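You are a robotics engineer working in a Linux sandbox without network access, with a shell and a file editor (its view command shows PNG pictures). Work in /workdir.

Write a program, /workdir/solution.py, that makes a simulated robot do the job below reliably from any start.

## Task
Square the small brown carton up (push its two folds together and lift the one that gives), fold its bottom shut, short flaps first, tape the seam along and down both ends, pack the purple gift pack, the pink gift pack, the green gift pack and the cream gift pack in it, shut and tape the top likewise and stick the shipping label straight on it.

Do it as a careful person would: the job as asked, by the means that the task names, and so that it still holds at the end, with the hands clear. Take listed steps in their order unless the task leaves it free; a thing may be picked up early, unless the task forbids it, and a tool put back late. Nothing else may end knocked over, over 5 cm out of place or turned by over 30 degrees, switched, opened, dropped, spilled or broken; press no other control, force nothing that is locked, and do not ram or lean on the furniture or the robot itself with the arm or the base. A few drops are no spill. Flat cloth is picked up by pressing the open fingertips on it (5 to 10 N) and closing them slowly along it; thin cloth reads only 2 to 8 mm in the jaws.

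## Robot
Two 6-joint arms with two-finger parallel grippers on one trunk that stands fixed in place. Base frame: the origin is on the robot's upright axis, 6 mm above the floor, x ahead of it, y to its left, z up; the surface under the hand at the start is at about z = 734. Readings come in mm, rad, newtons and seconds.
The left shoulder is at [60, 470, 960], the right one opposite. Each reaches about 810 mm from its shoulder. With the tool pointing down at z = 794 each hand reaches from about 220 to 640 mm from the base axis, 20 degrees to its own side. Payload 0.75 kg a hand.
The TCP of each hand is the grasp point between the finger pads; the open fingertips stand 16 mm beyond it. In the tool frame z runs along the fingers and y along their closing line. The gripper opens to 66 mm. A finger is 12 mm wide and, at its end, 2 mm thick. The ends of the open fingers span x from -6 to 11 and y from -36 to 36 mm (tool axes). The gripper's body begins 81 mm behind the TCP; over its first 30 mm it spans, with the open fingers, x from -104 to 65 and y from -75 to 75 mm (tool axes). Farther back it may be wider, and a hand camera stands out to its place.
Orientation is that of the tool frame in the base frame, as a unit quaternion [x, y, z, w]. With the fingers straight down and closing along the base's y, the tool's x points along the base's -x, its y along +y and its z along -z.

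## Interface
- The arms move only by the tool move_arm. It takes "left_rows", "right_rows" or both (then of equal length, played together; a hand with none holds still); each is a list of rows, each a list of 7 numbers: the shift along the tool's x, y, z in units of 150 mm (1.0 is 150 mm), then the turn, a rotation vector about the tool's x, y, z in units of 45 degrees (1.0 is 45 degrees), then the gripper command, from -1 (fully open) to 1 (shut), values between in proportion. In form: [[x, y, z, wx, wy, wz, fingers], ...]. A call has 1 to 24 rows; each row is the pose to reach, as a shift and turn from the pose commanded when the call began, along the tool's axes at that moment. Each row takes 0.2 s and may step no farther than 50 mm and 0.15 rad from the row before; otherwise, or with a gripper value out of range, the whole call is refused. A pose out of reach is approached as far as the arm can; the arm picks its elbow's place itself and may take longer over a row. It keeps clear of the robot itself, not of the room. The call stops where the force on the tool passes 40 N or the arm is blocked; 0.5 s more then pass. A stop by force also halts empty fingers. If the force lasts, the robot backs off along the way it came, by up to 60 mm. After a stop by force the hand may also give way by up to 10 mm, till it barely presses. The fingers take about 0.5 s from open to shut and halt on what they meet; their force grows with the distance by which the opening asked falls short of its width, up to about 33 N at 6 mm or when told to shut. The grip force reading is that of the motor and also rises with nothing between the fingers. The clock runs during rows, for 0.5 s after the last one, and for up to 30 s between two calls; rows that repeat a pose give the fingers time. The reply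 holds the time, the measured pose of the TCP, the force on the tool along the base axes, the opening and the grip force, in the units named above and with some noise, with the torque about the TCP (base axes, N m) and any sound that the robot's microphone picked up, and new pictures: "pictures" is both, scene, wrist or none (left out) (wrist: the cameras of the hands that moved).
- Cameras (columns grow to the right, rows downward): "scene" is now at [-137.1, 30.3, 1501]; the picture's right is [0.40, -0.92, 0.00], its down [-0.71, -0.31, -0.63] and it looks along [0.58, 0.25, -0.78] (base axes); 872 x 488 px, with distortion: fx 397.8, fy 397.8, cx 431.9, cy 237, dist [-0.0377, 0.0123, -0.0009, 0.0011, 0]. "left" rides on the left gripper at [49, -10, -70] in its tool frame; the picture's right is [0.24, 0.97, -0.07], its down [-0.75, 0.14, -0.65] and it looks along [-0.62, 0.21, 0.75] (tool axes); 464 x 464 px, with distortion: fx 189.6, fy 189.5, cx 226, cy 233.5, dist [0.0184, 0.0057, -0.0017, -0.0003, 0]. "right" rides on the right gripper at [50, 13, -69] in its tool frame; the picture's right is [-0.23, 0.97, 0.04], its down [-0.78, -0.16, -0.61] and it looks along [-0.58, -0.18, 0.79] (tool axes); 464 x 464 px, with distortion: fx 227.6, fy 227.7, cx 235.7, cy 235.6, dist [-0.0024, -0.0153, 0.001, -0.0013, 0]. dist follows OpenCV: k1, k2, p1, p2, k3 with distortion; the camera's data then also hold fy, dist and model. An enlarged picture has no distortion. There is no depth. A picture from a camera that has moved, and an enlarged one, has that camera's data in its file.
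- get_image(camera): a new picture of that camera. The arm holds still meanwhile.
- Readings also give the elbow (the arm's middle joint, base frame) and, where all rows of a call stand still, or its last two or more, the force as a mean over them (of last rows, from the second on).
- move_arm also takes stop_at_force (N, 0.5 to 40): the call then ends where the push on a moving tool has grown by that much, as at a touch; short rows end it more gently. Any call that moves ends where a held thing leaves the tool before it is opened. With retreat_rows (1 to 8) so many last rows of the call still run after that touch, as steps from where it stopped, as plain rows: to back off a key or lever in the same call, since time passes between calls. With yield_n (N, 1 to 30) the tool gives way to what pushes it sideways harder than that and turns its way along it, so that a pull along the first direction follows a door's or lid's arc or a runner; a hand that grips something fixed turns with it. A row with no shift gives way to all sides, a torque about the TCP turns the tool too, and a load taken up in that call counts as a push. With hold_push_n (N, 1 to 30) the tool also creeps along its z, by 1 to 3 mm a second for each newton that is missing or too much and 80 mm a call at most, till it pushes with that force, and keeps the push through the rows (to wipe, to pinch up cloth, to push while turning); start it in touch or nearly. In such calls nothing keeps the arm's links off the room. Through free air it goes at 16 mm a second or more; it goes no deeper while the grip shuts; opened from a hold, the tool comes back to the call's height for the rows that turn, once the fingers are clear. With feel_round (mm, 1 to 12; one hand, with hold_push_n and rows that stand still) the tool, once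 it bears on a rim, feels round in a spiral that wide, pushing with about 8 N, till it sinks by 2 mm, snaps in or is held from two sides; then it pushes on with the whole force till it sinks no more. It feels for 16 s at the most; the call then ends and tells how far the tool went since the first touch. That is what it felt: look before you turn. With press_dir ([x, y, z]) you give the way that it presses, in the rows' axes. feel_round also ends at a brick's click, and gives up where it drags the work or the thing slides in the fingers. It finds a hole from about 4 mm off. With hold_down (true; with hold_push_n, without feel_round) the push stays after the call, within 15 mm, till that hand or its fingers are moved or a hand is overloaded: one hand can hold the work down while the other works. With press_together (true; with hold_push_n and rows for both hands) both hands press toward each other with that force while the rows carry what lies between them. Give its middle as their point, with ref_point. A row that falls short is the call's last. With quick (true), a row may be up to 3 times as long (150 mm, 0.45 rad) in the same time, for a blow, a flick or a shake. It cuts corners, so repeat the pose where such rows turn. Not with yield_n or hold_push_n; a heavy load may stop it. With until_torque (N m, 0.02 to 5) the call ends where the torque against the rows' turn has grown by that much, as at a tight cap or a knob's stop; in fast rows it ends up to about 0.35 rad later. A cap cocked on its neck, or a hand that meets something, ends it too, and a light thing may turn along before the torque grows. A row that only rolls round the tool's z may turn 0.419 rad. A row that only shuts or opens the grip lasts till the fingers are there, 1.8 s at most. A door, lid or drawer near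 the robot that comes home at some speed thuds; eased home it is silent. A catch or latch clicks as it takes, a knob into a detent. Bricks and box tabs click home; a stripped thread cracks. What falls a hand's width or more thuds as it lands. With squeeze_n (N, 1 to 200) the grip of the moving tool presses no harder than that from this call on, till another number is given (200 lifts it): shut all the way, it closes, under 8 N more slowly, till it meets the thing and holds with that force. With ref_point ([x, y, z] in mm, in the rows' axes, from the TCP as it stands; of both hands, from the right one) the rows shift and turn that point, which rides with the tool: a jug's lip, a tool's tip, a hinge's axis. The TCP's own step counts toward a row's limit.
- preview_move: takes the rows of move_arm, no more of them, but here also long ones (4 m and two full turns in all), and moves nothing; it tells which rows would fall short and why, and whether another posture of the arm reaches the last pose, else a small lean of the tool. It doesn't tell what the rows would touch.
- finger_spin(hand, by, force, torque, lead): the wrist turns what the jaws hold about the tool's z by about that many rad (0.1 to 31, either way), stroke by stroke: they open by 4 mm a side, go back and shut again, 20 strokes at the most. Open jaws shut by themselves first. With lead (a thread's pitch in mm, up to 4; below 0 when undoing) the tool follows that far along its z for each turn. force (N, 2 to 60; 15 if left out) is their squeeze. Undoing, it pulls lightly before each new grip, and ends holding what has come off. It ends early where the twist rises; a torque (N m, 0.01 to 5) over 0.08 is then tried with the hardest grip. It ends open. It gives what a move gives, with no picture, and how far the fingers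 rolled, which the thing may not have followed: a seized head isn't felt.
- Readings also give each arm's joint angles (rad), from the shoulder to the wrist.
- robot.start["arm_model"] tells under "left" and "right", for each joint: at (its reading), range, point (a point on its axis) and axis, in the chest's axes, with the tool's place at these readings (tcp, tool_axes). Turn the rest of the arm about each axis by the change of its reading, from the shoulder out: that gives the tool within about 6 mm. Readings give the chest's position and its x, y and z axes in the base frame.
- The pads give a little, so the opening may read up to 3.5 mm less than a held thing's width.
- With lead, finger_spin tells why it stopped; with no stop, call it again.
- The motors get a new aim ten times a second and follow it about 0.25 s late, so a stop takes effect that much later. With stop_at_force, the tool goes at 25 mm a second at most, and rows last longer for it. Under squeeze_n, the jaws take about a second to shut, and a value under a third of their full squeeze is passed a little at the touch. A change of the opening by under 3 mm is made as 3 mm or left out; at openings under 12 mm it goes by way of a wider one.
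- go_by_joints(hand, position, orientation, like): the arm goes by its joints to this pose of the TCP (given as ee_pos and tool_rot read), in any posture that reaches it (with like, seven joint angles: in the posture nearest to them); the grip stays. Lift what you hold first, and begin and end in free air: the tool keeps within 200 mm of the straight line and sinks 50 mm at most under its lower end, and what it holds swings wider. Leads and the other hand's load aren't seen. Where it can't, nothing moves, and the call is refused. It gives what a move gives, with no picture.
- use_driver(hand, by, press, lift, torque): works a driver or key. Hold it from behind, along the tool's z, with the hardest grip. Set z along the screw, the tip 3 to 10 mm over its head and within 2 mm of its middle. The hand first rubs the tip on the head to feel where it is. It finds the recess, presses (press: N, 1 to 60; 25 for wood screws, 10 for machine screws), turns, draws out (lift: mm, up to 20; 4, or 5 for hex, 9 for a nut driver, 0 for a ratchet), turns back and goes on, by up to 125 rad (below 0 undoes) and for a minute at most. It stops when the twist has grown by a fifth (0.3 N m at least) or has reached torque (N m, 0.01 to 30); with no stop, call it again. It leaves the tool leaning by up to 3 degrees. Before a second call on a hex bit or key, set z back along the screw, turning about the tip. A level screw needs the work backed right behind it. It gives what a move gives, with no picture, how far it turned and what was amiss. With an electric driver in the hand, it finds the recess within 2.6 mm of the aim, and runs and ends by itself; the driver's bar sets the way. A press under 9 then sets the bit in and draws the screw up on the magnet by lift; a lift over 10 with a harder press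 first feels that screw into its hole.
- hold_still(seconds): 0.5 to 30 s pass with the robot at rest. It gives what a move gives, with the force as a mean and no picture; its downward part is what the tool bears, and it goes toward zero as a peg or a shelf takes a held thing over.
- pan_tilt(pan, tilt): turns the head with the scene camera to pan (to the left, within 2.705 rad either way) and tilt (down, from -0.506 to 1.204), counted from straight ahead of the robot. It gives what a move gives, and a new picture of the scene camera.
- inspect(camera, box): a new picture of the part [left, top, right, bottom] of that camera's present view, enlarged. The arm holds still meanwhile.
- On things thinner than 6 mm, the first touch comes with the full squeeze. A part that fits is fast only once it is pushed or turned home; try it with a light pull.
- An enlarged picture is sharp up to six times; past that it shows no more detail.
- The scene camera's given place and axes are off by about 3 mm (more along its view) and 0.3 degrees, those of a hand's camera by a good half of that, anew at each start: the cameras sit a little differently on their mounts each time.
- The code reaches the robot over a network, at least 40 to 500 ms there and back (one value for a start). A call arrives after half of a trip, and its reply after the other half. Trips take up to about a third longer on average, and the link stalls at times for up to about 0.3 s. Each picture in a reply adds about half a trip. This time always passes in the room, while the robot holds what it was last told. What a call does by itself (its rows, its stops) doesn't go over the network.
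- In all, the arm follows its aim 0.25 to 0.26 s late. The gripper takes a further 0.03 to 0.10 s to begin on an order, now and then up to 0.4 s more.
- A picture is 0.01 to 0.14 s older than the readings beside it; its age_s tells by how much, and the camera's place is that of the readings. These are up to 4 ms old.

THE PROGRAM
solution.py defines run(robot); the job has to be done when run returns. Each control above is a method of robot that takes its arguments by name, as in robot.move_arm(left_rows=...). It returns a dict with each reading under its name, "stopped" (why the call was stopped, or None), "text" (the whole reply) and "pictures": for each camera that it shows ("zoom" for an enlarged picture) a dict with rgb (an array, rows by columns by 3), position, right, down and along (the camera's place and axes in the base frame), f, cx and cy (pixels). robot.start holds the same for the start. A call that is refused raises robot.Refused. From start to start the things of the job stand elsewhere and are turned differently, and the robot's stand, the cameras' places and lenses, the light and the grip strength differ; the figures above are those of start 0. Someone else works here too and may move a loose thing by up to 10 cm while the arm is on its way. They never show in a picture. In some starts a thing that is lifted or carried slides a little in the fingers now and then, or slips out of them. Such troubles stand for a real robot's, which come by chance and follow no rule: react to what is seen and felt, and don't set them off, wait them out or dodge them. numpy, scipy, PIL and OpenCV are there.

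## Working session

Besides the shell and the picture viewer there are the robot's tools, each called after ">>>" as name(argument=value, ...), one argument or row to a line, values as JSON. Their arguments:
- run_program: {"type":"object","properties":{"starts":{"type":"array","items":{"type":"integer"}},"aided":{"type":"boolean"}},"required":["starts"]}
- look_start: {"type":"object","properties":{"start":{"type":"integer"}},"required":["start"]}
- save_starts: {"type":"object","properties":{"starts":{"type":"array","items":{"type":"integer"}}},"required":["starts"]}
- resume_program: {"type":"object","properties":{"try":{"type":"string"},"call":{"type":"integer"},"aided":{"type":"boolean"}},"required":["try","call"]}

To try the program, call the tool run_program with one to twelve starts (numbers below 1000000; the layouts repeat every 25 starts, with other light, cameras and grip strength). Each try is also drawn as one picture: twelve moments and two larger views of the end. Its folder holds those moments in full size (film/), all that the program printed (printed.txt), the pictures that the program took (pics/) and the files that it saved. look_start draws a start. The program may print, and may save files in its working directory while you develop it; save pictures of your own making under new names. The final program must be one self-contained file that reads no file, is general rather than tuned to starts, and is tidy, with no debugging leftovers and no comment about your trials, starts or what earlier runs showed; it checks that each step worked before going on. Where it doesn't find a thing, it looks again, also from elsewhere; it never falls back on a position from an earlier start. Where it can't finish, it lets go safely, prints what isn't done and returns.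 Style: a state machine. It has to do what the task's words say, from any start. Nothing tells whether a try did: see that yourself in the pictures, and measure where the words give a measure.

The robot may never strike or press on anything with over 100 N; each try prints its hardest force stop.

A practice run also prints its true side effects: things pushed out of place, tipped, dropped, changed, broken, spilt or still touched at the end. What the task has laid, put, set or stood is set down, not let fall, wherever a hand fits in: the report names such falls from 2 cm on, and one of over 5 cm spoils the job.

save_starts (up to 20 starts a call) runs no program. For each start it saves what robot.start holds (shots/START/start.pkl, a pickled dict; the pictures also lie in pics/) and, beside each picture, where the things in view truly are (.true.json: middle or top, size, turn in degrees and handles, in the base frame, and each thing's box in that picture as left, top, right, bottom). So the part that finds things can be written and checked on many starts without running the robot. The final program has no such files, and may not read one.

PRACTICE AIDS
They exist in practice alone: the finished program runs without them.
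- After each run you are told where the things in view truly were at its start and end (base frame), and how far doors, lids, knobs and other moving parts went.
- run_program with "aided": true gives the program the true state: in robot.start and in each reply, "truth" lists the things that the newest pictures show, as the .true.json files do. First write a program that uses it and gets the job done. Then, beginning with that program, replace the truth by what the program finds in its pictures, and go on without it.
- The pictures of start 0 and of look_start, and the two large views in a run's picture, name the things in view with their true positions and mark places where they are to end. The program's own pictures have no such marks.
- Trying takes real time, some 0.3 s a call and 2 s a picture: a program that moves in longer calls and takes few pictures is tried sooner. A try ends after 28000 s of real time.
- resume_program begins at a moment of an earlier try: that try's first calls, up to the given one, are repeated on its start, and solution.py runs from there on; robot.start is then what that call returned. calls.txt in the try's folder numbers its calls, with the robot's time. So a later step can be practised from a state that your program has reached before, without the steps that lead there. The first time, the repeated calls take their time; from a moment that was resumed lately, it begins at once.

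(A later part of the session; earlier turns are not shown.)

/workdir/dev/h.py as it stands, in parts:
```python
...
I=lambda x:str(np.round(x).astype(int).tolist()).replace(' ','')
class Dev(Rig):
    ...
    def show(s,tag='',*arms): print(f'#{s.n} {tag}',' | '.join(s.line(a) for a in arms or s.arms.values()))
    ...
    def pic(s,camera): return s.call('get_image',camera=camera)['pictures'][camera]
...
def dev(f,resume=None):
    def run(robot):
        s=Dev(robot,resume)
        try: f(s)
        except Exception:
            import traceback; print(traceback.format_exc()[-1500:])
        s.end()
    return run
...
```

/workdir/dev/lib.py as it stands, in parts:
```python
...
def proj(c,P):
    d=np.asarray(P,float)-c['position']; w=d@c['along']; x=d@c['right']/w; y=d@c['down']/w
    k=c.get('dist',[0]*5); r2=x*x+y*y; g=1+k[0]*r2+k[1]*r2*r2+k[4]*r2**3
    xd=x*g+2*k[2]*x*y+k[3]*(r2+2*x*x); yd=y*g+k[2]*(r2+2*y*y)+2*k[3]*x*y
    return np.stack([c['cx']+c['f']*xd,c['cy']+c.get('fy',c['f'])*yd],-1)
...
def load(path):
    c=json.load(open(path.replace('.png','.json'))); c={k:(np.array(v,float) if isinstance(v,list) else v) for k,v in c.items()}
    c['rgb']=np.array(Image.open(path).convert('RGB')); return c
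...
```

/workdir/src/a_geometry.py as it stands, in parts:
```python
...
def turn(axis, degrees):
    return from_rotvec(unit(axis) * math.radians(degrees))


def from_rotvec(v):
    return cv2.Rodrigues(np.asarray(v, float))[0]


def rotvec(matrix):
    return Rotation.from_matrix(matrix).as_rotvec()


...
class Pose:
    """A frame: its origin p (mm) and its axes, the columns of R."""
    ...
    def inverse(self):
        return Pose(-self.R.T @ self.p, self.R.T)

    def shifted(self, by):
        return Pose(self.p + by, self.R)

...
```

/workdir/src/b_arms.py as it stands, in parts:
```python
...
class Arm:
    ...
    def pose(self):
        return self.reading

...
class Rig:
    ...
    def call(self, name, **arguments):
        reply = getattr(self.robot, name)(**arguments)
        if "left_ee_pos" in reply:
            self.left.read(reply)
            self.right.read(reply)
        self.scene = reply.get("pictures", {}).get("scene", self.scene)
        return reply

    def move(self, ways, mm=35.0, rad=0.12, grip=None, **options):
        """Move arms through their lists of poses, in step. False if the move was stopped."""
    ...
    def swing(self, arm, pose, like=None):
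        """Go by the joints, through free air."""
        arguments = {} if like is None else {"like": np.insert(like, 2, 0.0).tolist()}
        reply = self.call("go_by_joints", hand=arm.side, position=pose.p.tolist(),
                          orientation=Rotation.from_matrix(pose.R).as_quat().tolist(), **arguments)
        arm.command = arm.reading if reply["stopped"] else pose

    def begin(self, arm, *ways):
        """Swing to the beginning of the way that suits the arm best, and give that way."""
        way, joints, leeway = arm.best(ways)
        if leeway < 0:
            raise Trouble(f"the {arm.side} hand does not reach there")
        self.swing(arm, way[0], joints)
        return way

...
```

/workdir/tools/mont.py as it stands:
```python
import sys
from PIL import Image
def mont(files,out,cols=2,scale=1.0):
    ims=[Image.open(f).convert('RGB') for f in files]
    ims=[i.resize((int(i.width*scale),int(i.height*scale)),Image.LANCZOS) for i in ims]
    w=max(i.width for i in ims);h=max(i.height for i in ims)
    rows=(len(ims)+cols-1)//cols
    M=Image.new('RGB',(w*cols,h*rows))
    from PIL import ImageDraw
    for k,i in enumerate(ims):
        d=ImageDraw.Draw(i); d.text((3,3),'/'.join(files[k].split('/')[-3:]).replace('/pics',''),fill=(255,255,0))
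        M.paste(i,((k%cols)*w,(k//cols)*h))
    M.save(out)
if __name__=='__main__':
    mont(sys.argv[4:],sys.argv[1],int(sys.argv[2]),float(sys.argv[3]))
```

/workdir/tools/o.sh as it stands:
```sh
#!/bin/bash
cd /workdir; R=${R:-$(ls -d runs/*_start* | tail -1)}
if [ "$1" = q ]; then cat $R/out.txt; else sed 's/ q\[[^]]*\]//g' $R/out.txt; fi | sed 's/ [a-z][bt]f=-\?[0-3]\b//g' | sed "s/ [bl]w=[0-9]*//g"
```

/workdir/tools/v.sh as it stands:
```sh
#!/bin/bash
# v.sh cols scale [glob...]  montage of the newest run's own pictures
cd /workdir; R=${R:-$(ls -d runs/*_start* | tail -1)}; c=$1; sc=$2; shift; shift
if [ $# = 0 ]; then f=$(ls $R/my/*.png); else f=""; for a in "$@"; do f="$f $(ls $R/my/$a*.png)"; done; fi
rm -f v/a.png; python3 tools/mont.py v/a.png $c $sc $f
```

>>> resume_program(
  try="027_start1",
  call=42,
  aided=true,
)

```text
start 1: the program ran to its end; ended at 121 s after 33 calls; force stops 1, the hardest at 40 N; side effects: none; picture: runs/029_start1/film.png
truly, at the start (base frame, mm): small brown carton middle [378.0, 60.0, 737.0], turned -99.0 degrees; purple gift pack middle [364.0, 347.0, 752.0], turned -127.0 degrees; small brown carton inside top [334.0, 67.0, 824.0], turned -99.0 degrees; pink gift pack middle [479.0, 327.0, 752.0], turned -82.0 degrees; green gift pack middle [597.0, 325.0, 752.0], turned -115.0 degrees; cream gift pack middle [710.0, 328.0, 752.0], turned -96.0 degrees; shipping label middle [672.0, -265.0, 811.0], turned -93.0 degrees; small brown carton back wall middle [352.0, -108.0, 747.0], turned to 178.0 degrees (shut 90.0, open 0.0); small brown carton back bottom flap middle [260.0, -94.0, 747.0], turned to 0.0 degrees (shut 90.0, open 0.0); small brown carton back top flap middle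 [445.0, -122.0, 747.0], turned to 0.0 degrees (shut 90.0, open 0.0); small brown carton left wall middle [383.0, 95.0, 744.0], turned to 2.0 degrees (shut 90.0, open 0.0); small brown carton front bottom flap middle [285.0, 74.0, 737.0], turned to 0.0 degrees (shut 90.0, open 0.0); small brown carton front top flap middle [471.0, 46.0, 737.0], turned to 0.0 degrees (shut 90.0, open 0.0); small brown carton left bottom flap middle [294.0, 108.0, 744.0], turned to 0.0 degrees (shut 90.0, open 0.0); small brown carton left top flap middle [472.0, 81.0, 744.0], turned to 0.0 degrees (shut 90.0, open 0.0); red tape gun middle [443.0, -438.0, 765.0], turned 4.0 degrees
truly, at the end (base frame, mm): small brown carton middle [328.0, 34.0, 872.0], turned -71.0 degrees; purple gift pack middle [364.0, 347.0, 752.0], turned -127.0 degrees; small brown carton inside top [410.0, 62.0, 917.0], turned -71.0 degrees; pink gift pack middle [479.0, 327.0, 752.0], turned -82.0 degrees; green gift pack middle [597.0, 325.0, 752.0], turned -115.0 degrees; cream gift pack middle [710.0, 328.0, 752.0], turned -96.0 degrees; shipping label middle [672.0, -265.0, 811.0], turned -93.0 degrees; small brown carton front bottom flap middle [328.0, 34.0, 966.0], turned to 0.2 degrees (shut 90.0, open 0.0); small brown carton left bottom flap middle [366.0, 108.0, 962.0], turned to 1.3 degrees (shut 90.0, open 0.0); small brown carton right bottom flap middle [445.0, -118.0, 962.0], turned to 4.8 degrees (shut 90.0, open 0.0); small brown carton back bottom flap middle [483.0, -45.0, 966.0], turned to -2.0 degrees (shut 90.0, open 0.0); small brown carton left wall middle [367.0, 109.0, 872.0], turned to 42.7 degrees (shut 90.0, open 0.0); small brown carton right wall middle [443.0, -121.0, 872.0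], turned to 42.7 degrees (shut 90.0, open 0.0); small brown carton back wall middle [481.0, -45.0, 872.0], turned to 137.3 degrees (shut 90.0, open 0.0); small brown carton front top flap middle [328.0, 34.0, 778.0], turned to -0.2 degrees (shut 90.0, open 0.0); small brown carton right top flap middle [443.0, -121.0, 782.0], turned to -0.7 degrees (shut 90.0, open 0.0)
truly, parts that move: small brown carton back wall turns from 90 (shut) to 0 (open) degrees: 178 at the start, 88.2 to 178 on the way, 137.3 at the end; small brown carton back bottom flap turns from 90 (shut) to 0 (open) degrees: 0 at the start, -5.1 to 0 on the way, -2 at the end; small brown carton back top flap turns from 90 (shut) to 0 (open) degrees: 0 at the start, 0 to 1.3 on the way, 1.3 at the end; small brown carton left wall turns from 90 (shut) to 0 (open) degrees: 2 at the start, 2 to 91.8 on the way, 42.7 at the end; small brown carton front bottom flap turns from 90 (shut) to 0 (open) degrees: 0 at the start, -3.3 to 2.9 on the way, 0.2 at the end; small brown carton front top flap turns from 90 (shut) to 0 (open) degrees: 0 at the start, -3.5 to 0 on the way, -0.2 at the end; small brown carton left bottom flap turns from 90 (shut) to 0 (open) degrees: 0 at the start, -2.6 to 6.8 on the way, 1.3 at the end; small brown carton left top flap turns from 90 (shut) to 0 (open) degrees: 0 at the start, 0 to 0.1 on the way, 0.1 at the end
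```

```bash
cd /workdir; tools/o.sh
```

```text
#43 TRUTH [ [319,17,872] yaw -85.0 tilt 90] rw=83
#46  l p[312,84,974] e[1,1,-1] F[0,0,2] w2.2
#48 TRUTH [ [319,17,872] yaw -82.0 tilt 90] rw=80
#51 TRUTH [ [320,17,872] yaw -81.0 tilt 90] rbf=18 rw=80
#52  l p[321,92,973] e[10,10,-1] F[1,16,11] w2.6 | r p[386,-89,975] e[32,-33,6] F[-1,-33,11] w0.0
#53 TRUTH [ [333,26,872] yaw -77.0 tilt 90] bbf=-5 ftf=-4 rbf=23 rw=73
#54   !! ['stopped in row 5 (right hand): the force on the tool passed its limit at 40 N (the readings are from after the stop); the commanded pose is now the measured one']
#54  l p[324,95,974] e[0,0,0] F[-2,4,4] w3.0 | r p[399,-87,966] e[0,0,0] F[6,2,3] w0.0
#55 TRUTH [ [338,30,872] yaw -75.0 tilt 90] rbf=18 rw=78
#59 TRUTH [ [334,37,872] yaw -75.0 tilt 90] rbf=9 rw=84
#62  r p[349,-27,972] e[0,-1,-3] F[3,2,8] w2.6
#64 TRUTH [ [330,36,872] yaw -74.0 tilt 90] rbf=6 rw=79
#67 TRUTH [ [329,35,872] yaw -71.0 tilt 90] lbf=7 rbf=6 rw=59
#68  l p[338,118,970] e[6,8,-1] F[0,10,4] w0.0 | r p[350,-27,972] e[1,-1,-3] F[1,0,8] w2.6
#69 TRUTH [ [329,35,872] yaw -70.0 tilt 90] rbf=4 rw=21
#70  l p[402,121,930] e[2,-2,36] F[-12,18,32] w0.0 | r p[351,-28,971] e[2,-2,-3] F[2,0,5] w2.6
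#71 TRUTH [ [331,34,872] yaw -71.0 tilt 90] lbf=6 rbf=4 rw=38
#75 TRUTH [ [328,34,872] yaw -71.0 tilt 90] rbf=5 rw=43
```

```bash
cd /workdir; tools/v.sh 2 0.9 051 053 055 067
```

```text
(no output)
```

View /workdir/v/a.png

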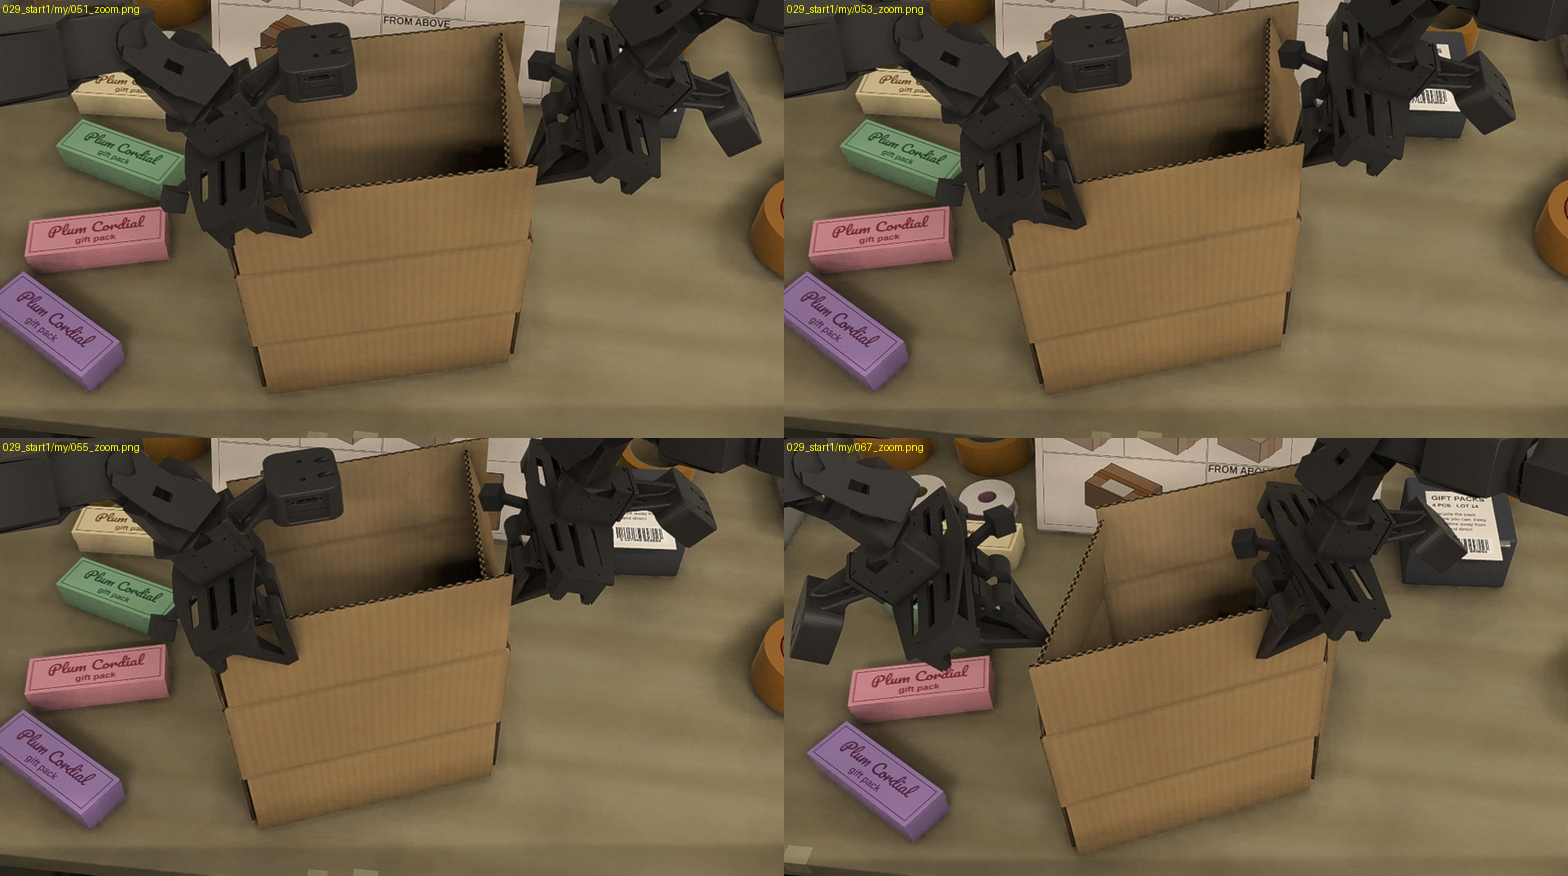

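```bash
cd /workdir; cat dev/lib.py; python3 -c "
import json
for n in ('left','right'):
    d=json.load(open(f'shots/1/pics/000_{n}.true.json')); print([k for k in d]); 
    for t in d['things'][:5]: print(t)
print(json.load(open('shots/1/pics/000_left.json')))
"; ls shots/1/pics
```

```text
import math, os, sys, pickle, json
import numpy as np, cv2
from PIL import Image
from scipy.spatial.transform import Rotation as Rot
np.set_printoptions(precision=1,suppress=True,linewidth=200)
X,Y,Z=np.eye(3)
def V(*a): return np.array(a,float)
def unit(v): v=np.asarray(v,float); return v/np.linalg.norm(v)
def turn(axis,deg): return Rot.from_rotvec(unit(axis)*math.radians(deg)).as_matrix()
def aim(z,y=None,x=None):
    z=unit(z)
    if y is not None:
        y=unit(np.asarray(y,float)-z*(z@y)); return np.column_stack([np.cross(y,z),y,z])
    x=unit(np.asarray(x,float)-z*(z@x)); return np.column_stack([x,np.cross(z,x),z])
def rv(R): return Rot.from_matrix(R).as_rotvec()
def proj(c,P):
    d=np.asarray(P,float)-c['position']; w=d@c['along']; x=d@c['right']/w; y=d@c['down']/w
    k=c.get('dist',[0]*5); r2=x*x+y*y; g=1+k[0]*r2+k[1]*r2*r2+k[4]*r2**3
    xd=x*g+2*k[2]*x*y+k[3]*(r2+2*x*x); yd=y*g+k[2]*(r2+2*y*y)+2*k[3]*x*y
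    return np.stack([c['cx']+c['f']*xd,c['cy']+c.get('fy',c['f'])*yd],-1)
def ray(c,uv):
    uv=np.asarray(uv,float); K=np.array([[c['f'],0,c['cx']],[0,c.get('fy',c['f']),c['cy']],[0,0,1]])
    n=cv2.undistortPoints(uv.reshape(-1,1,2),K,np.asarray(c.get('dist',[0]*5),float)).reshape(uv.shape)
    return n[...,:1]*np.asarray(c['right'])+n[...,1:]*np.asarray(c['down'])+np.asarray(c['along'])
def hit(c,uv,z):
    d=ray(c,uv); p=np.asarray(c['position']); return p+d*((z-p[2])/d[...,2:])
def load(path):
    c=json.load(open(path.replace('.png','.json'))); c={k:(np.array(v,float) if isinstance(v,list) else v) for k,v in c.items()}
    c['rgb']=np.array(Image.open(path).convert('RGB')); return c
SH={'left':V(60,470,960),'right':V(60,-470,960)}
def ik(hand,p,R):
    """right-handed joint angles: both wrist postures"""
    w=p-200*R[:,2]-SH[hand]; q1=math.atan2(w[1],w[0]); r=math.hypot(w[0],w[1]); d=np.linalg.norm(w)
    a,b=305.9,300.
    if d>a+b: return []
    e=math.acos((d*d-a*a-b*b)/(2*a*b)); q2=math.atan2(r,w[2])-math.atan2(b*math.sin(e),a+b*math.cos(e))-0.1974; q3=e+0.1974
    F=Rot.from_euler('ZY',[q1,q2+q3]).as_matrix(); M=F.T@R
    q5=math.acos(np.clip(M[2,2],-1,1)); q4=math.atan2(M[1,2],M[0,2]); q6=math.atan2(M[2,1],-M[2,0])
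    wr=lambda x:(x+math.pi)%(2*math.pi)-math.pi
    s=-1 if hand=='left' else 1
    return [V(s*q1,q2,0,q3,s*q4,q5,s*q6),V(s*q1,q2,0,q3,s*wr(q4+math.pi),-q5,s*wr(q6+math.pi))]
class Rig:
    def __init__(s,robot,resume=None):
        s.robot=robot; s.r=robot.start; s.n=0; s.log={}; sys.stdout=open('out.txt','w',buffering=1); os.makedirs('my',exist_ok=True)
        s.cmd={h:s.pose(h) for h in('left','right')}; s.g={'left':-1.,'right':-1.}
        s.cam=robot.start['pictures'].get('scene'); s.T={}; s.m={}
        if resume:
            s.log=pickle.load(open(f'/workdir/runs/{resume[0]}/log.pkl','rb')); s.n=resume[1]
            s.log={k:v for k,v in s.log.items() if k<=s.n}
            s.cmd,s.g,s.cam,s.T,s.m=pickle.loads(s.log[s.n])
        for t in robot.start.get('truth') or []: s.T[t['name']]=t
    def pose(s,h): return np.array(s.r[h+'_ee_pos']),Rot.from_quat(s.r[h+'_tool_rot']).as_matrix()
    def call(s,name,**k):
        r=getattr(s.robot,name)(**k); s.n+=1
        if 'left_ee_pos' in r: s.r=r
        if 'scene' in r.get('pictures',{}): s.cam=r['pictures']['scene']
        for n,c in r.get('pictures',{}).items():
            Image.fromarray(c['rgb']).save(f'my/{s.n:03d}_{n}.png'); json.dump({a:(b.tolist() if hasattr(b,'tolist') else b) for a,b in c.items() if a!='rgb'},open(f'my/{s.n:03d}_{n}.json','w'))
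        s.new=r.get('truth') or []
        for t in s.new: s.T[t['name']]=t
        s.save(); return r
    def save(s):
        s.log[s.n]=pickle.dumps((s.cmd,s.g,{k:v for k,v in s.cam.items() if k!='rgb'},s.T,s.m)); pickle.dump(s.log,open('log.pkl','wb'))
    def show(s,tag='',hands=('left','right')):
        for h in hands:
            p,R=s.pose(h); c,C=s.cmd[h]
            I=lambda x:str(np.round(x).astype(int).tolist()).replace(' ','')
            print(f"#{s.n} {tag} {h[0]} p{I(p)} e{I(p-c)} a{I(np.degrees(rv(R@C.T)))} F{I(s.r[h+'_force'])} w{s.r[h+'_width']} q{I(np.degrees(np.delete(s.r[h+'_joint angles'],2)))}")
        ex=[l[:230] for l in s.r['text'].split('\n') if not l.startswith(('time_s','left_','right_','chest','head pan','left joints allow','right joints allow','stops so far'))]
        if ex: print('   !!',ex)
    def jump(s,h,p,R,like=None):
        k={} if like is None else {'like':[float(x) for x in like]}
        s.cmd[h]=(np.array(p,float),R)
        s.call('go_by_joints',hand=h,position=[float(x) for x in p],orientation=Rot.from_matrix(R).as_quat().tolist(),**k); s.show('jump',[h])
    def steps(s,h,way,mm,rad):
        p0,R0=s.cmd[h]; g0=s.g[h]; out=[]
        for w in way:
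            p,R,g=(list(w)+[None,None])[:3]
            p=p0 if p is None else np.asarray(p,float); R=R0 if R is None else R; g=g0 if g is None else g
            n=max(1,math.ceil(max(np.linalg.norm(p-p0)/mm,np.linalg.norm(rv(R0.T@R))/rad)-1e-9))
            out.append([p0,R0,p,R,g,n]); p0,R0,g0=p,R,g
        return out
    def go(s,left=None,right=None,mm=30,rad=0.12,tag='',quiet=False,**k):
        ways={h:s.steps(h,w,mm,rad) for h,w in(('left',left),('right',right)) if w}
        ns=[max(w[i][5] for w in ways.values()) for i in range(len(next(iter(ways.values()))))]
        P={h:[(p0+(p-p0)*j/n,R0@Rot.from_rotvec(rv(R0.T@R)*j/n).as_matrix(),g) for (p0,R0,p,R,g,_),n in zip(w,ns) for j in range(1,n+1)] for h,w in ways.items()}
        N=sum(ns)
        for i in range(0,N,24):
            a={}
            for h in P:
                c,C=s.cmd[h]; ch=P[h][i:i+24]
                a[h+'_rows']=[[*map(float,C.T@(p-c)/150),*map(float,rv(C.T@R)/(math.pi/4)),float(g)] for p,R,g in ch]
                s.cmd[h]=ch[-1][:2]; s.g[h]=ch[-1][2]
            r=s.call('move_arm',**a,**k)
            if not quiet or r['stopped']: s.show(tag,list(P))
            if r['stopped']:
                for h in P: s.cmd[h]=s.pose(h)
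                s.save(); return False
        return True
    def fix(s,n=2,**t):
        """correct by readings"""
        for _ in range(n):
            a={}
            for h,(p,R) in t.items():
                q,Q=s.pose(h); c,C=s.cmd[h]; a[h]=[(c+p-q,R@Q.T@C)]
            s.go(**a,tag='fix',quiet=_<n-1)
    def zoom(s,P,half=200,camera='scene'):
        u=proj(s.cam,P); h=half*s.cam['f']/np.linalg.norm(np.asarray(P)-s.cam['position'])
        b=[max(0,int(u[0]-h)),max(0,int(u[1]-h)),min(871,int(u[0]+h)),min(487,int(u[1]+h))]
        return s.call('inspect',camera=camera,box=b)['pictures']['zoom']
    def pic(s,camera): return s.call('get_image',camera=camera)['pictures'][camera]
    def truth(s,key='carton'):
        o=[]
        for t in s.new:
            if key in t['name']:
                n=t['name'].replace('small brown carton','').strip()
                if 'now' in t: o.append(f"{''.join(w[0] for w in n.split())}={t['now']}")
                elif n!='inside': o.insert(0,f"[{n} {t.get('centre')} yaw {t.get('yaw')} tilt {t.get('tilt')}]")
        print(f'#{s.n} TRUTH',' '.join(sorted(o)).replace('.0',''))
cs=lambda d:math.cos(math.radians(d)); sn=lambda d:math.sin(math.radians(d))
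def fk(hand,q):
    s=-1 if hand=='left' else 1
    F=Rot.from_euler('ZY',[s*q[0],q[1]+q[3]]).as_matrix(); U=Rot.from_euler('ZY',[s*q[0],q[1]+0.1974]).as_matrix()
    R=F@Rot.from_euler('ZYZ',[s*q[4],q[5],s*q[6]]).as_matrix()
    return SH[hand]+305.9*U[:,2]+300*F[:,2]+200*R[:,2],R
['time_s', 'things']
{'name': 'small brown carton', 'centre': [378.0, 60.0, 737.0], 'size': [240.0, 101.0, 4.0], 'yaw': -99.0, 'tilt': 0, 'foot_top_z': [736.0, 739.0], 'box': [91, -10, 112, 92]}
{'name': 'purple gift pack', 'centre': [364.0, 347.0, 752.0], 'size': [143.0, 49.0, 32.0], 'yaw': -127.0, 'tilt': 0, 'foot_top_z': [736.0, 768.0], 'box': [187, -9, 289, 156]}
{'name': 'small brown carton inside', 'top': [334.0, 67.0, 824.0], 'size': [228.0, 158.0], 'yaw': -99.0}
{'name': 'pink gift pack', 'centre': [479.0, 327.0, 752.0], 'size': [143.0, 49.0, 32.0], 'yaw': -82.0, 'tilt': 0, 'foot_top_z': [736.0, 768.0], 'box': [150, 135, 251, 199]}
{'name': 'green gift pack', 'centre': [597.0, 325.0, 752.0], 'size': [143.0, 49.0, 32.0], 'yaw': -115.0, 'tilt': 0, 'foot_top_z': [736.0, 768.0], 'box': [140, 185, 220, 255]}
['time_s', 'things']
{'name': 'small brown carton', 'centre': [378.0, 60.0, 737.0], 'size': [240.0, 101.0, 4.0], 'yaw': -99.0, 'tilt': 0, 'foot_top_z': [736.0, 739.0]}
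{'name': 'purple gift pack', 'centre': [364.0, 347.0, 752.0], 'size': [143.0, 49.0, 32.0], 'yaw': -127.0, 'tilt': 0, 'foot_top_z': [736.0, 768.0]}
{'name': 'small brown carton inside', 'top': [334.0, 67.0, 824.0], 'size': [228.0, 158.0], 'yaw': -99.0}
{'name': 'pink gift pack', 'centre': [479.0, 327.0, 752.0], 'size': [143.0, 49.0, 32.0], 'yaw': -82.0, 'tilt': 0, 'foot_top_z': [736.0, 768.0], 'box': [443, 141, 469, 180]}
{'name': 'green gift pack', 'centre': [597.0, 325.0, 752.0], 'size': [143.0, 49.0, 32.0], 'yaw': -115.0, 'tilt': 0, 'foot_top_z': [736.0, 768.0]}
{'position': [328.0, 357.2, 1063.1], 'right': [-0.335, 0.9421, -0.0174], 'down': [0.7173, 0.2669, 0.6436], 'along': [0.611, 0.2031, -0.7652], 'f': 207.3, 'cx': 239.6, 'cy': 234.0, 'fy': 207.4, 'dist': [0.0555, -0.0123, -0.0009, 0.0015, 0], 'model': 'radial', 'age_s': 0.074}
000_left.json
000_left.png
000_left.true.json
000_right.json
000_right.png
000_right.true.json
000_scene.json
000_scene.png
000_scene.true.json
```

```bash
cd /workdir; cat > solution.py <<'E'
import sys; sys.path.insert(0,'/workdir/dev')
from x import *
def f(s):
    L,R=s.left,s.right
    home={L:Pose((280,560,1100),aim(-Z,y=Y)),R:Pose((250,-600,1100),aim(-Z,y=Y))}
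    for a in (R,L): s.move({a:a.pose.shifted(Z*(1100-a.pose.p[2]))}); s.swing(a,home[a])
    s.call('pan_tilt',pan=0,tilt=.87)
    for x0 in (200,330,460):
        for y0 in (120,230): s.call('inspect',camera='scene',box=[x0,y0,x0+230,y0+129])
    for a,k in ((R,-1),(L,1)):
        for (x,y,z),hd,tilt,roll in [((400,200,950),0,0,0),((400,200,900),0,0,50),((450,150,900),0,0,-50),((400,60,950),-90,20,0),((500,60,930),-45,40,0),((420,0,950),-50,30,40),((420,0,950),-70,70,0),((450,100,930),-90,80,0),((550,100,950),-30,60,0),((600,250,950),0,30,0),((350,100,1000),0,10,0),((400,200,950),0,0,0)]:
            h=turn(Z,k*hd)@X; Rm=aim(-Z*cos(tilt)+h*sin(tilt),x=(-h if tilt<25 else Z))@turn(Z,k*roll)
            try: s.begin(a,[Pose((x,k*y,z),Rm)])
            except Exception as e: print(e); continue
            s.pic(a.side); s.show('',a)
        s.begin(a,[home[a]])
run=dev(f)
E
python3 tools/dry.py
```

```text
DRY #1 right limit [55,45,12,0,124,55]
dry ok
```

>>> run_program(
  starts=[1,4],
  aided=true,
)

```text
start 1: the program ran to its end; ended at 85 s after 57 calls; force stops 2, the hardest at 45 N; side effects: none; picture: runs/030_start1/film.png
truly, at the start (base frame, mm): small brown carton middle [378.0, 60.0, 737.0], turned -99.0 degrees; purple gift pack middle [364.0, 347.0, 752.0], turned -127.0 degrees; small brown carton inside top [334.0, 67.0, 824.0], turned -99.0 degrees; pink gift pack middle [479.0, 327.0, 752.0], turned -82.0 degrees; green gift pack middle [597.0, 325.0, 752.0], turned -115.0 degrees; cream gift pack middle [710.0, 328.0, 752.0], turned -96.0 degrees; shipping label middle [672.0, -265.0, 811.0], turned -93.0 degrees; small brown carton back wall middle [352.0, -108.0, 747.0], turned to 178.0 degrees (shut 90.0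, open 0.0); small brown carton back bottom flap middle [260.0, -94.0, 747.0], turned to 0.0 degrees (shut 90.0, open 0.0); small brown carton back top flap middle [445.0, -122.0, 747.0], turned to 0.0 degrees (shut 90.0, open 0.0); small brown carton left wall middle [383.0, 95.0, 744.0], turned to 2.0 degrees (shut 90.0, open 0.0); small brown carton front bottom flap middle [285.0, 74.0, 737.0], turned to 0.0 degrees (shut 90.0, open 0.0); small brown carton front top flap middle [471.0, 46.0, 737.0], turned to 0.0 degrees (shut 90.0, open 0.0); small brown carton left bottom flap middle [294.0, 108.0, 744.0], turned to 0.0 degrees (shut 90.0, open 0.0); small brown carton left top flap middle [472.0, 81.0, 744.0], turned to 0.0 degrees (shut 90.0, open 0.0); red tape gun middle [443.0, -438.0, 765.0], turned 4.0 degrees
truly, at the end (base frame, mm): small brown carton middle [378.0, 60.0, 737.0], turned -99.0 degrees; purple gift pack middle [364.0, 347.0, 752.0], turned -127.0 degrees; small brown carton inside top [334.0, 67.0, 824.0], turned -99.0 degrees; pink gift pack middle [479.0, 327.0, 752.0], turned -82.0 degrees; green gift pack middle [597.0, 325.0, 752.0], turned -115.0 degrees; cream gift pack middle [710.0, 328.0, 752.0], turned -96.0 degrees; shipping label middle [672.0, -265.0, 811.0], turned -93.0 degrees; white liner pad middle [453.0, -720.0, 748.0], turned -91.0 degrees; red tape gun middle [443.0, -438.0, 765.0], turned 4.0 degrees
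truly, parts that move: small brown carton back wall turns from 90 (shut) to 0 (open) degrees: 178 at the start, 178 to 178 on the way, 178 at the end; small brown carton back bottom flap turns from 90 (shut) to 0 (open) degrees: 0 at the start, 0 to 0 on the way, 0 at the end; small brown carton back top flap turns from 90 (shut) to 0 (open) degrees: 0 at the start, 0 to 0 on the way, 0 at the end; small brown carton left wall turns from 90 (shut) to 0 (open) degrees: 2 at the start, 2 to 2 on the way, 2 at the end; small brown carton front bottom flap turns from 90 (shut) to 0 (open) degrees: 0 at the start, 0 to 0 on the way, 0 at the end; small brown carton front top flap turns from 90 (shut) to 0 (open) degrees: 0 at the start, 0 to 0 on the way, 0 at the end; small brown carton left bottom flap turns from 90 (shut) to 0 (open) degrees: 0 at the start, 0 to 0 on the way, 0 at the end; small brown carton left top flap turns from 90 (shut) to 0 (open) degrees: 0 at the start, 0 to 0 on the way, 0 at the end

start 4: the program ran to its end; ended at 68 s after 57 calls; force stops 2, the hardest at 48 N; side effects: none; picture: runs/030_start4/film.png
truly, at the start (base frame, mm): small brown carton middle [349.0, 58.0, 746.0], turned -74.0 degrees; purple gift pack middle [294.0, 342.0, 760.0], turned -81.0 degrees; small brown carton inside top [306.0, 46.0, 833.0], turned -74.0 degrees; pink gift pack middle [384.0, 307.0, 760.0], turned -93.0 degrees; green gift pack middle [513.0, 172.0, 760.0], turned -79.0 degrees; cream gift pack middle [592.0, 333.0, 760.0], turned -57.0 degrees; shipping label middle [596.0, -272.0, 819.0], turned -73.0 degrees; small brown carton front bottom flap middle [259.0, 32.0, 746.0], turned to 0.0 degrees (shut 90.0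, open 0.0); small brown carton left bottom flap middle [253.0, 67.0, 753.0], turned to 0.0 degrees (shut 90.0, open 0.0); small brown carton back bottom flap middle [306.0, -131.0, 756.0], turned to 0.0 degrees (shut 90.0, open 0.0); small brown carton left wall middle [339.0, 92.0, 753.0], turned to 2.0 degrees (shut 90.0, open 0.0); small brown carton back wall middle [396.0, -105.0, 756.0], turned to 178.0 degrees (shut 90.0, open 0.0); small brown carton front top flap middle [439.0, 84.0, 746.0], turned to 0.0 degrees (shut 90.0, open 0.0); small brown carton left top flap middle [425.0, 117.0, 753.0], turned to 0.0 degrees (shut 90.0, open 0.0); small brown carton back top flap middle [486.0, -79.0, 756.0], turned to 0.0 degrees (shut 90.0, open 0.0); red tape gun middle [354.0, -353.0, 773.0], turned 61.0 degrees
truly, at the end (base frame, mm): small brown carton middle [349.0, 58.0, 746.0], turned -74.0 degrees; purple gift pack middle [294.0, 342.0, 760.0], turned -81.0 degrees; small brown carton inside top [306.0, 46.0, 833.0], turned -74.0 degrees; pink gift pack middle [384.0, 307.0, 760.0], turned -93.0 degrees; green gift pack middle [513.0, 172.0, 760.0], turned -79.0 degrees; cream gift pack middle [592.0, 333.0, 760.0], turned -57.0 degrees; shipping label middle [596.0, -272.0, 819.0], turned -73.0 degrees; white liner pad middle [401.0, -710.0, 758.0], turned -90.0 degrees; red tape gun middle [354.0, -353.0, 773.0], turned 61.0 degrees; grey tray blank fourth wall middle [337.0, -849.0, 752.0], turned to 24.5 degrees (shut 90.0, open 0.0)
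truly, parts that move: small brown carton front bottom flap turns from 90 (shut) to 0 (open) degrees: 0 at the start, 0 to 0 on the way, 0 at the end; small brown carton left bottom flap turns from 90 (shut) to 0 (open) degrees: 0 at the start, 0 to 0 on the way, 0 at the end; small brown carton back bottom flap turns from 90 (shut) to 0 (open) degrees: 0 at the start, 0 to 0 on the way, 0 at the end; small brown carton left wall turns from 90 (shut) to 0 (open) degrees: 2 at the start, 2 to 2 on the way, 2 at the end; small brown carton back wall turns from 90 (shut) to 0 (open) degrees: 178 at the start, 178 to 178 on the way, 178 at the end; small brown carton front top flap turns from 90 (shut) to 0 (open) degrees: 0 at the start, 0 to 0 on the way, 0 at the end; small brown carton left top flap turns from 90 (shut) to 0 (open) degrees: 0 at the start, 0 to 0 on the way, 0 at the end; small brown carton back top flap turns from 90 (shut) to 0 (open) degrees: 0 at the start, 0 to 0 on the way, 0 at the end
```

```bash
cd /workdir; ls runs | tail -3; R=$(ls -d runs/030*) tools/v.sh 4 0.8 '*right'
```

```text
029_start1
030_start1
030_start4Traceback (most recent call last):
  File "/workdir/tools/mont.py", line 15, in <module>
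    mont(sys.argv[4:],sys.argv[1],int(sys.argv[2]),float(sys.argv[3]))
    ~~~~^^^^^^^^^^^^^^^^^^^^^^^^^^^^^^^^^^^^^^^^^^^^^^^^^^^^^^^^^^^^^^
  File "/workdir/tools/mont.py", line 4, in mont
    ims=[Image.open(f).convert('RGB') for f in files]
         ~~~~~~~~~~^^^
    fp = builtins.open(filename, "rb")
FileNotFoundError: [Errno 2] No such file or directory: 'runs/030_start1:'
```

View /workdir/v/a.png

```text
The path /workdir/v/a.png does not exist. Please provide a valid path.
```

```bash
cd /workdir; grep '!!' runs/030*/out.txt | cut -c1-200; R=runs/030_start1 tools/v.sh 4 0.7 '*right'
```

```text
runs/030_start1/out.txt:#4   !! ['stopped (left hand): the force on the tool passed its limit at 45 N (the readings are from after the stop); the commanded pose is now the measured one']
runs/030_start1/out.txt:#57   !! ['stopped (left hand): the force on the tool passed its limit at 42 N (the readings are from after the stop); the commanded pose is now the measured one']
runs/030_start4/out.txt:#4   !! ['stopped (left hand): the force on the tool passed its limit at 47 N (the readings are from after the stop); the commanded pose is now the measured one']
runs/030_start4/out.txt:#57   !! ['stopped (left hand): the force on the tool passed its limit at 48 N (the readings are from after the stop); the commanded pose is now the measured one']
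```

View /workdir/v/a.png

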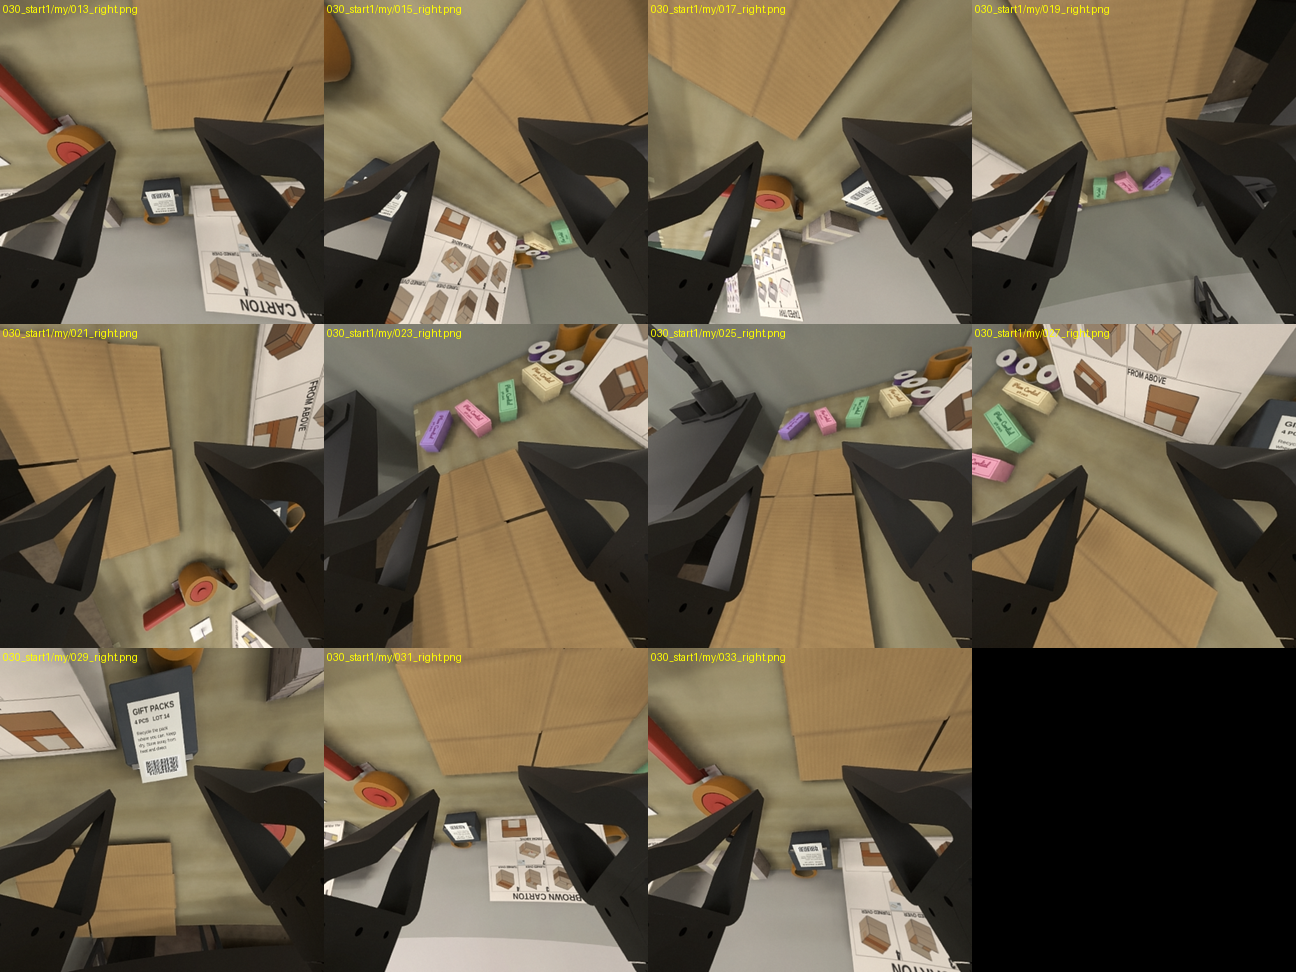

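```bash
cd /workdir; cat > tools/truepose.py <<'E'
import sys,glob,json,itertools; sys.path.insert(0,'/workdir/dev')
from h import *
S=np.array(list(itertools.product((-.5,.5),repeat=3)))
def truecam(d,keys=('gift pack','shipping label','small brown carton$')):
    c={k:(np.array(v,float) if isinstance(v,list) else v) for k,v in d.items() if k not in('arms','truth')}
    C=Pose(c['position'],np.column_stack([c['right'],c['down'],c['along']]))
    O=[(vec(*t['centre'])+(S*t['size'])@turn(Z,t['yaw']).T,vec(*t['box'])) for n,t in d['truth'].items() if 'box' in t and 'size' in t and 'centre' in t and any(re.search(k,n) for k in keys)]
    O=[(P,b) for P,b in O if b.min()>0 and b.max()<463]
    if len(O)<3: return None
    def cam(x): T=C@Pose(x[:3],from_rotvec(x[3:]/57.3)); return T,dict(c,position=T.p,right=T.R[:,0],down=T.R[:,1],along=T.R[:,2])
    def res(x):
        k=cam(x)[1]; o=[]
        for P,b in O: u=proj(k,P); o+=list(np.r_[u.min(0),u.max(0)]-b)
        return np.array(o)
    r=least_squares(res,np.zeros(6)); sd=np.sqrt(np.diag(np.linalg.inv(r.jac.T@r.jac)))*.4
    return cam(r.x)[0]@C.inverse(),len(O),np.sqrt(np.mean(r.fun**2)),np.sqrt(np.mean(res(np.zeros(6))**2)),sd
if __name__=='__main__':
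  for f in sys.argv[1:]:
    d=json.load(open(f)); side=f.split('_')[-1][:-5]; a=d['arms'][side]; P=Pose(a['p'],a['R']); o=truecam(d)
    if o:
        T=o[0]@P
        print(f[5:-5],'n',o[1],'rms %.1f<-%.1f'%o[2:4],'sd %.1f'%o[4][:3].max(),'dp',I(T.p-P.p),'rot base',np.degrees(rotvec(T.R@P.R.T)),'tool',np.degrees(rotvec(P.R.T@T.R)),I(P.R.T@(T.p-P.p)),'q',I(np.degrees(a['q'])))
E
python3 tools/truepose.py runs/030_start1/my/*right.json runs/030_start1/my/*left.json runs/030_start4/my/*right.json runs/030_start4/my/*left.json
```

```text
(no output)
```

```bash
cd /workdir; python3 -c "
import json
d=json.load(open('runs/030_start1/my/023_right.json')); print(list(d['truth'].values())[:3])
"; ls runs/030_start1 runs/030_start1/pics | head -30
```

```text
[{'name': 'small brown carton', 'centre': [378.0, 60.0, 737.0], 'size': [240.0, 101.0, 4.0], 'yaw': -99.0, 'tilt': 0, 'foot_top_z': [736.0, 739.0]}, {'name': 'purple gift pack', 'centre': [364.0, 347.0, 752.0], 'size': [143.0, 49.0, 32.0], 'yaw': -127.0, 'tilt': 0, 'foot_top_z': [736.0, 768.0]}, {'name': 'small brown carton inside', 'top': [334.0, 67.0, 824.0], 'size': [228.0, 158.0], 'yaw': -99.0}]
runs/030_start1:
calls.txt
film
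film.png
full.txt
log.pkl
my
out.txt
pics
printed.txt
solution.py

runs/030_start1/pics:
000_left.json
000_left.png
000_right.json
000_right.png
000_scene.json
000_scene.png
006_scene.json
006_scene.png
007_zoom.json
007_zoom.png
008_zoom.json
008_zoom.png
009_zoom.json
009_zoom.png
010_zoom.json
010_zoom.png
011_zoom.json
```

```bash
cd /workdir; cat > /tmp/t.py <<'E'
import sys; sys.path.insert(0,'/workdir/tools')
from truepose import *
for side in('left','right'):
  for n in range(12):
    st=pickle.load(open(f'shots/{n}/start.pkl','rb')); a=Arm(side,st); P=a.reading
    d=json.load(open(f'shots/{n}/pics/000_{side}.json')); d['truth']={t['name']:t for t in json.load(open(f'shots/{n}/pics/000_{side}.true.json'))['things']}
    o=truecam(d)
    if o:
        T=o[0]@P
        print(n,side,'n',o[1],'rms %.1f<-%.1f'%o[2:4],'sd %.1f'%o[4][:3].max(),'dp',I(T.p-P.p),'tool',np.degrees(rotvec(P.R.T@T.R)),'q',I(np.degrees(a.joints)))
E
python3 /tmp/t.py
```

```text
0 left n 5 rms 10.3<-59.2 sd 1.6 dp [78,201,-125] tool [45.8 14.   2.1] q [3,-19,109,0,90,3]
1 left n 3 rms 0.4<-5.6 sd 3.8 dp [2,-8,0] tool [ 2.5 -0.5 -3.2] q [18,-2,106,0,77,18]
2 left n 3 rms 0.4<-12.5 sd 3.1 dp [3,7,3] tool [-2.4 -3.1  4.7] q [15,-12,118,0,75,15]
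3 left n 5 rms 3.3<-19.1 sd 0.9 dp [2,32,9] tool [9.1 0.6 5.2] q [26,8,94,0,79,26]
4 left n 4 rms 0.4<-6.5 sd 2.2 dp [-1,-2,-4] tool [ 2.1 -0.2 -1.3] q [23,4,84,0,93,23]
5 left n 5 rms 4.6<-10.9 sd 2.1 dp [9,66,6] tool [ 8.5 -1.1  2.1] q [29,-9,101,0,88,29]
7 left n 3 rms 8.1<-20.6 sd 2.4 dp [170,191,-64] tool [47.1 31.3 18.6] q [10,-6,112,0,74,10]
8 left n 5 rms 10.6<-38.5 sd 1.1 dp [14,141,-72] tool [36.8  0.5  2.4] q [23,-13,115,0,78,23]
9 left n 4 rms 14.2<-61.9 sd 1.5 dp [22,228,-30] tool [41.9 -2.6  8.9] q [27,-12,112,0,80,27]
10 left n 3 rms 13.2<-53.5 sd 3.9 dp [45,193,-18] tool [30.9  6.4  3.9] q [7,-7,96,0,91,7]
11 left n 3 rms 0.4<-11.2 sd 4.9 dp [4,2,0] tool [-2.7 -1.8 -2.9] q [3,-17,115,0,83,3]
```

```bash
cd /workdir; python3 -c "
import json
for f in ('runs/030_start1/my/006_scene.json','runs/029_start1/my/043_zoom.json'):
  d=json.load(open(f))
  for n,t in d['truth'].items():
    if 'carton' in n: print(n[19:],t.get('centre'),t.get('size'),t.get('yaw'),t.get('foot_top_z'),{k:v for k,v in t.items() if k not in('name','centre','size','yaw','foot_top_z','tilt','shut','open')})
" 2>&1 | cut -c1-200; ls runs/030_start1/my | head -5
```

```text
Traceback (most recent call last):
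  File "<string>", line 4, in <module>
    d=json.load(open(f))
                ~~~~^^^
FileNotFoundError: [Errno 2] No such file or directory: 'runs/030_start1/my/006_scene.json'
005_scene.json
005_scene.png
006_zoom.json
006_zoom.png
007_zoom.json
```

```bash
cd /workdir; python3 -c "
import json
for f in ('runs/030_start1/my/005_scene.json','runs/029_start1/my/043_zoom.json'):
  d=json.load(open(f))
  for n,t in d['truth'].items():
    if 'carton' in n: print(n[19:],t.get('centre'),t.get('size'),t.get('yaw'),t.get('foot_top_z'),{k:v for k,v in t.items() if k not in('name','centre','size','yaw','foot_top_z','tilt','shut','open','moves','unit','now')})
" 2>&1 | sed 's/\.0//g' | cut -c1-170; grep -c . runs/030_start1/calls.txt; head -8 runs/030_start1/calls.txt | cut -c1-100
```

```text
 [378, 60, 737] [240, 101, 4] -99 [736, 739] {}
inside None [228, 158] -99 None {'top': [334, 67, 824]}
 [319, 17, 872] [240, 101, 4] -85 [822, 923] {}
inside None [228, 158] -85 None {'top': [406, 26, 917]}
right bottom flap [417, -106, 962] None None None {'handles': [[390, -104, 997]], 'axis': [-1, 03, 0], 'pivot': [417, -107, 919], 'shut_open': [90, 0]}
left bottom flap [395, 137, 962] None None None {'handles': [[422, 137, 997]], 'axis': [1, -03, 0], 'pivot': [395, 136, 919], 'shut_open': [90, 0]}
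back bottom flap [493, 12, 966] None None None {'handles': [[497, -27, 1001]], 'axis': [09, -1, 0], 'pivot': [493, 12, 923], 'shut_open': [90, 0]}
right wall [418, -107, 872] None None None {'axis': [0, 0, 1], 'pivot': [332, -102, 872], 'shut_open': [90, 0]}
left wall [395, 136, 872] None None None {'axis': [0, 0, 1], 'pivot': [480, 132, 872], 'shut_open': [90, 0]}
front bottom flap [318, 17, 966] None None None {'handles': [[314, 56, 1001]], 'axis': [-09, 1, 0], 'pivot': [319, 17, 923], 'shut_open': [90, 0]}
back wall [493, 12, 872] None None None {'axis': [0, 0, 1], 'pivot': [502, -107, 872], 'shut_open': [90, 0]}
right top flap [417, -106, 782] None None None {'handles': [[417, -106, 747]], 'axis': [1, -03, 0], 'pivot': [417, -107, 825], 'shut_open': [90, 0]}
left top flap [395, 136, 782] None None None {'handles': [[395, 136, 747]], 'axis': [-1, 03, 0], 'pivot': [395, 136, 825], 'shut_open': [90, 0]}
57
1 1.5 s move_arm
2 4.3 s go_by_joints
3 6.0 s move_arm
4 8.1 s go_by_joints
5 9.5 s pan_tilt
6 9.9 s inspect
7 10.4 s inspect
8 10.9 s inspect
```

```bash
cd /workdir; R=runs/030_start1 tools/v.sh 2 0.9 005 009; python3 tools/mont.py v/a.png 2 0.9 runs/030_start1/my/005_scene.png runs/030_start1/my/009_zoom.png runs/029_start1/my/043_zoom.png runs/030_start4/my/005_scene.png
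```

```text
(no output)
```

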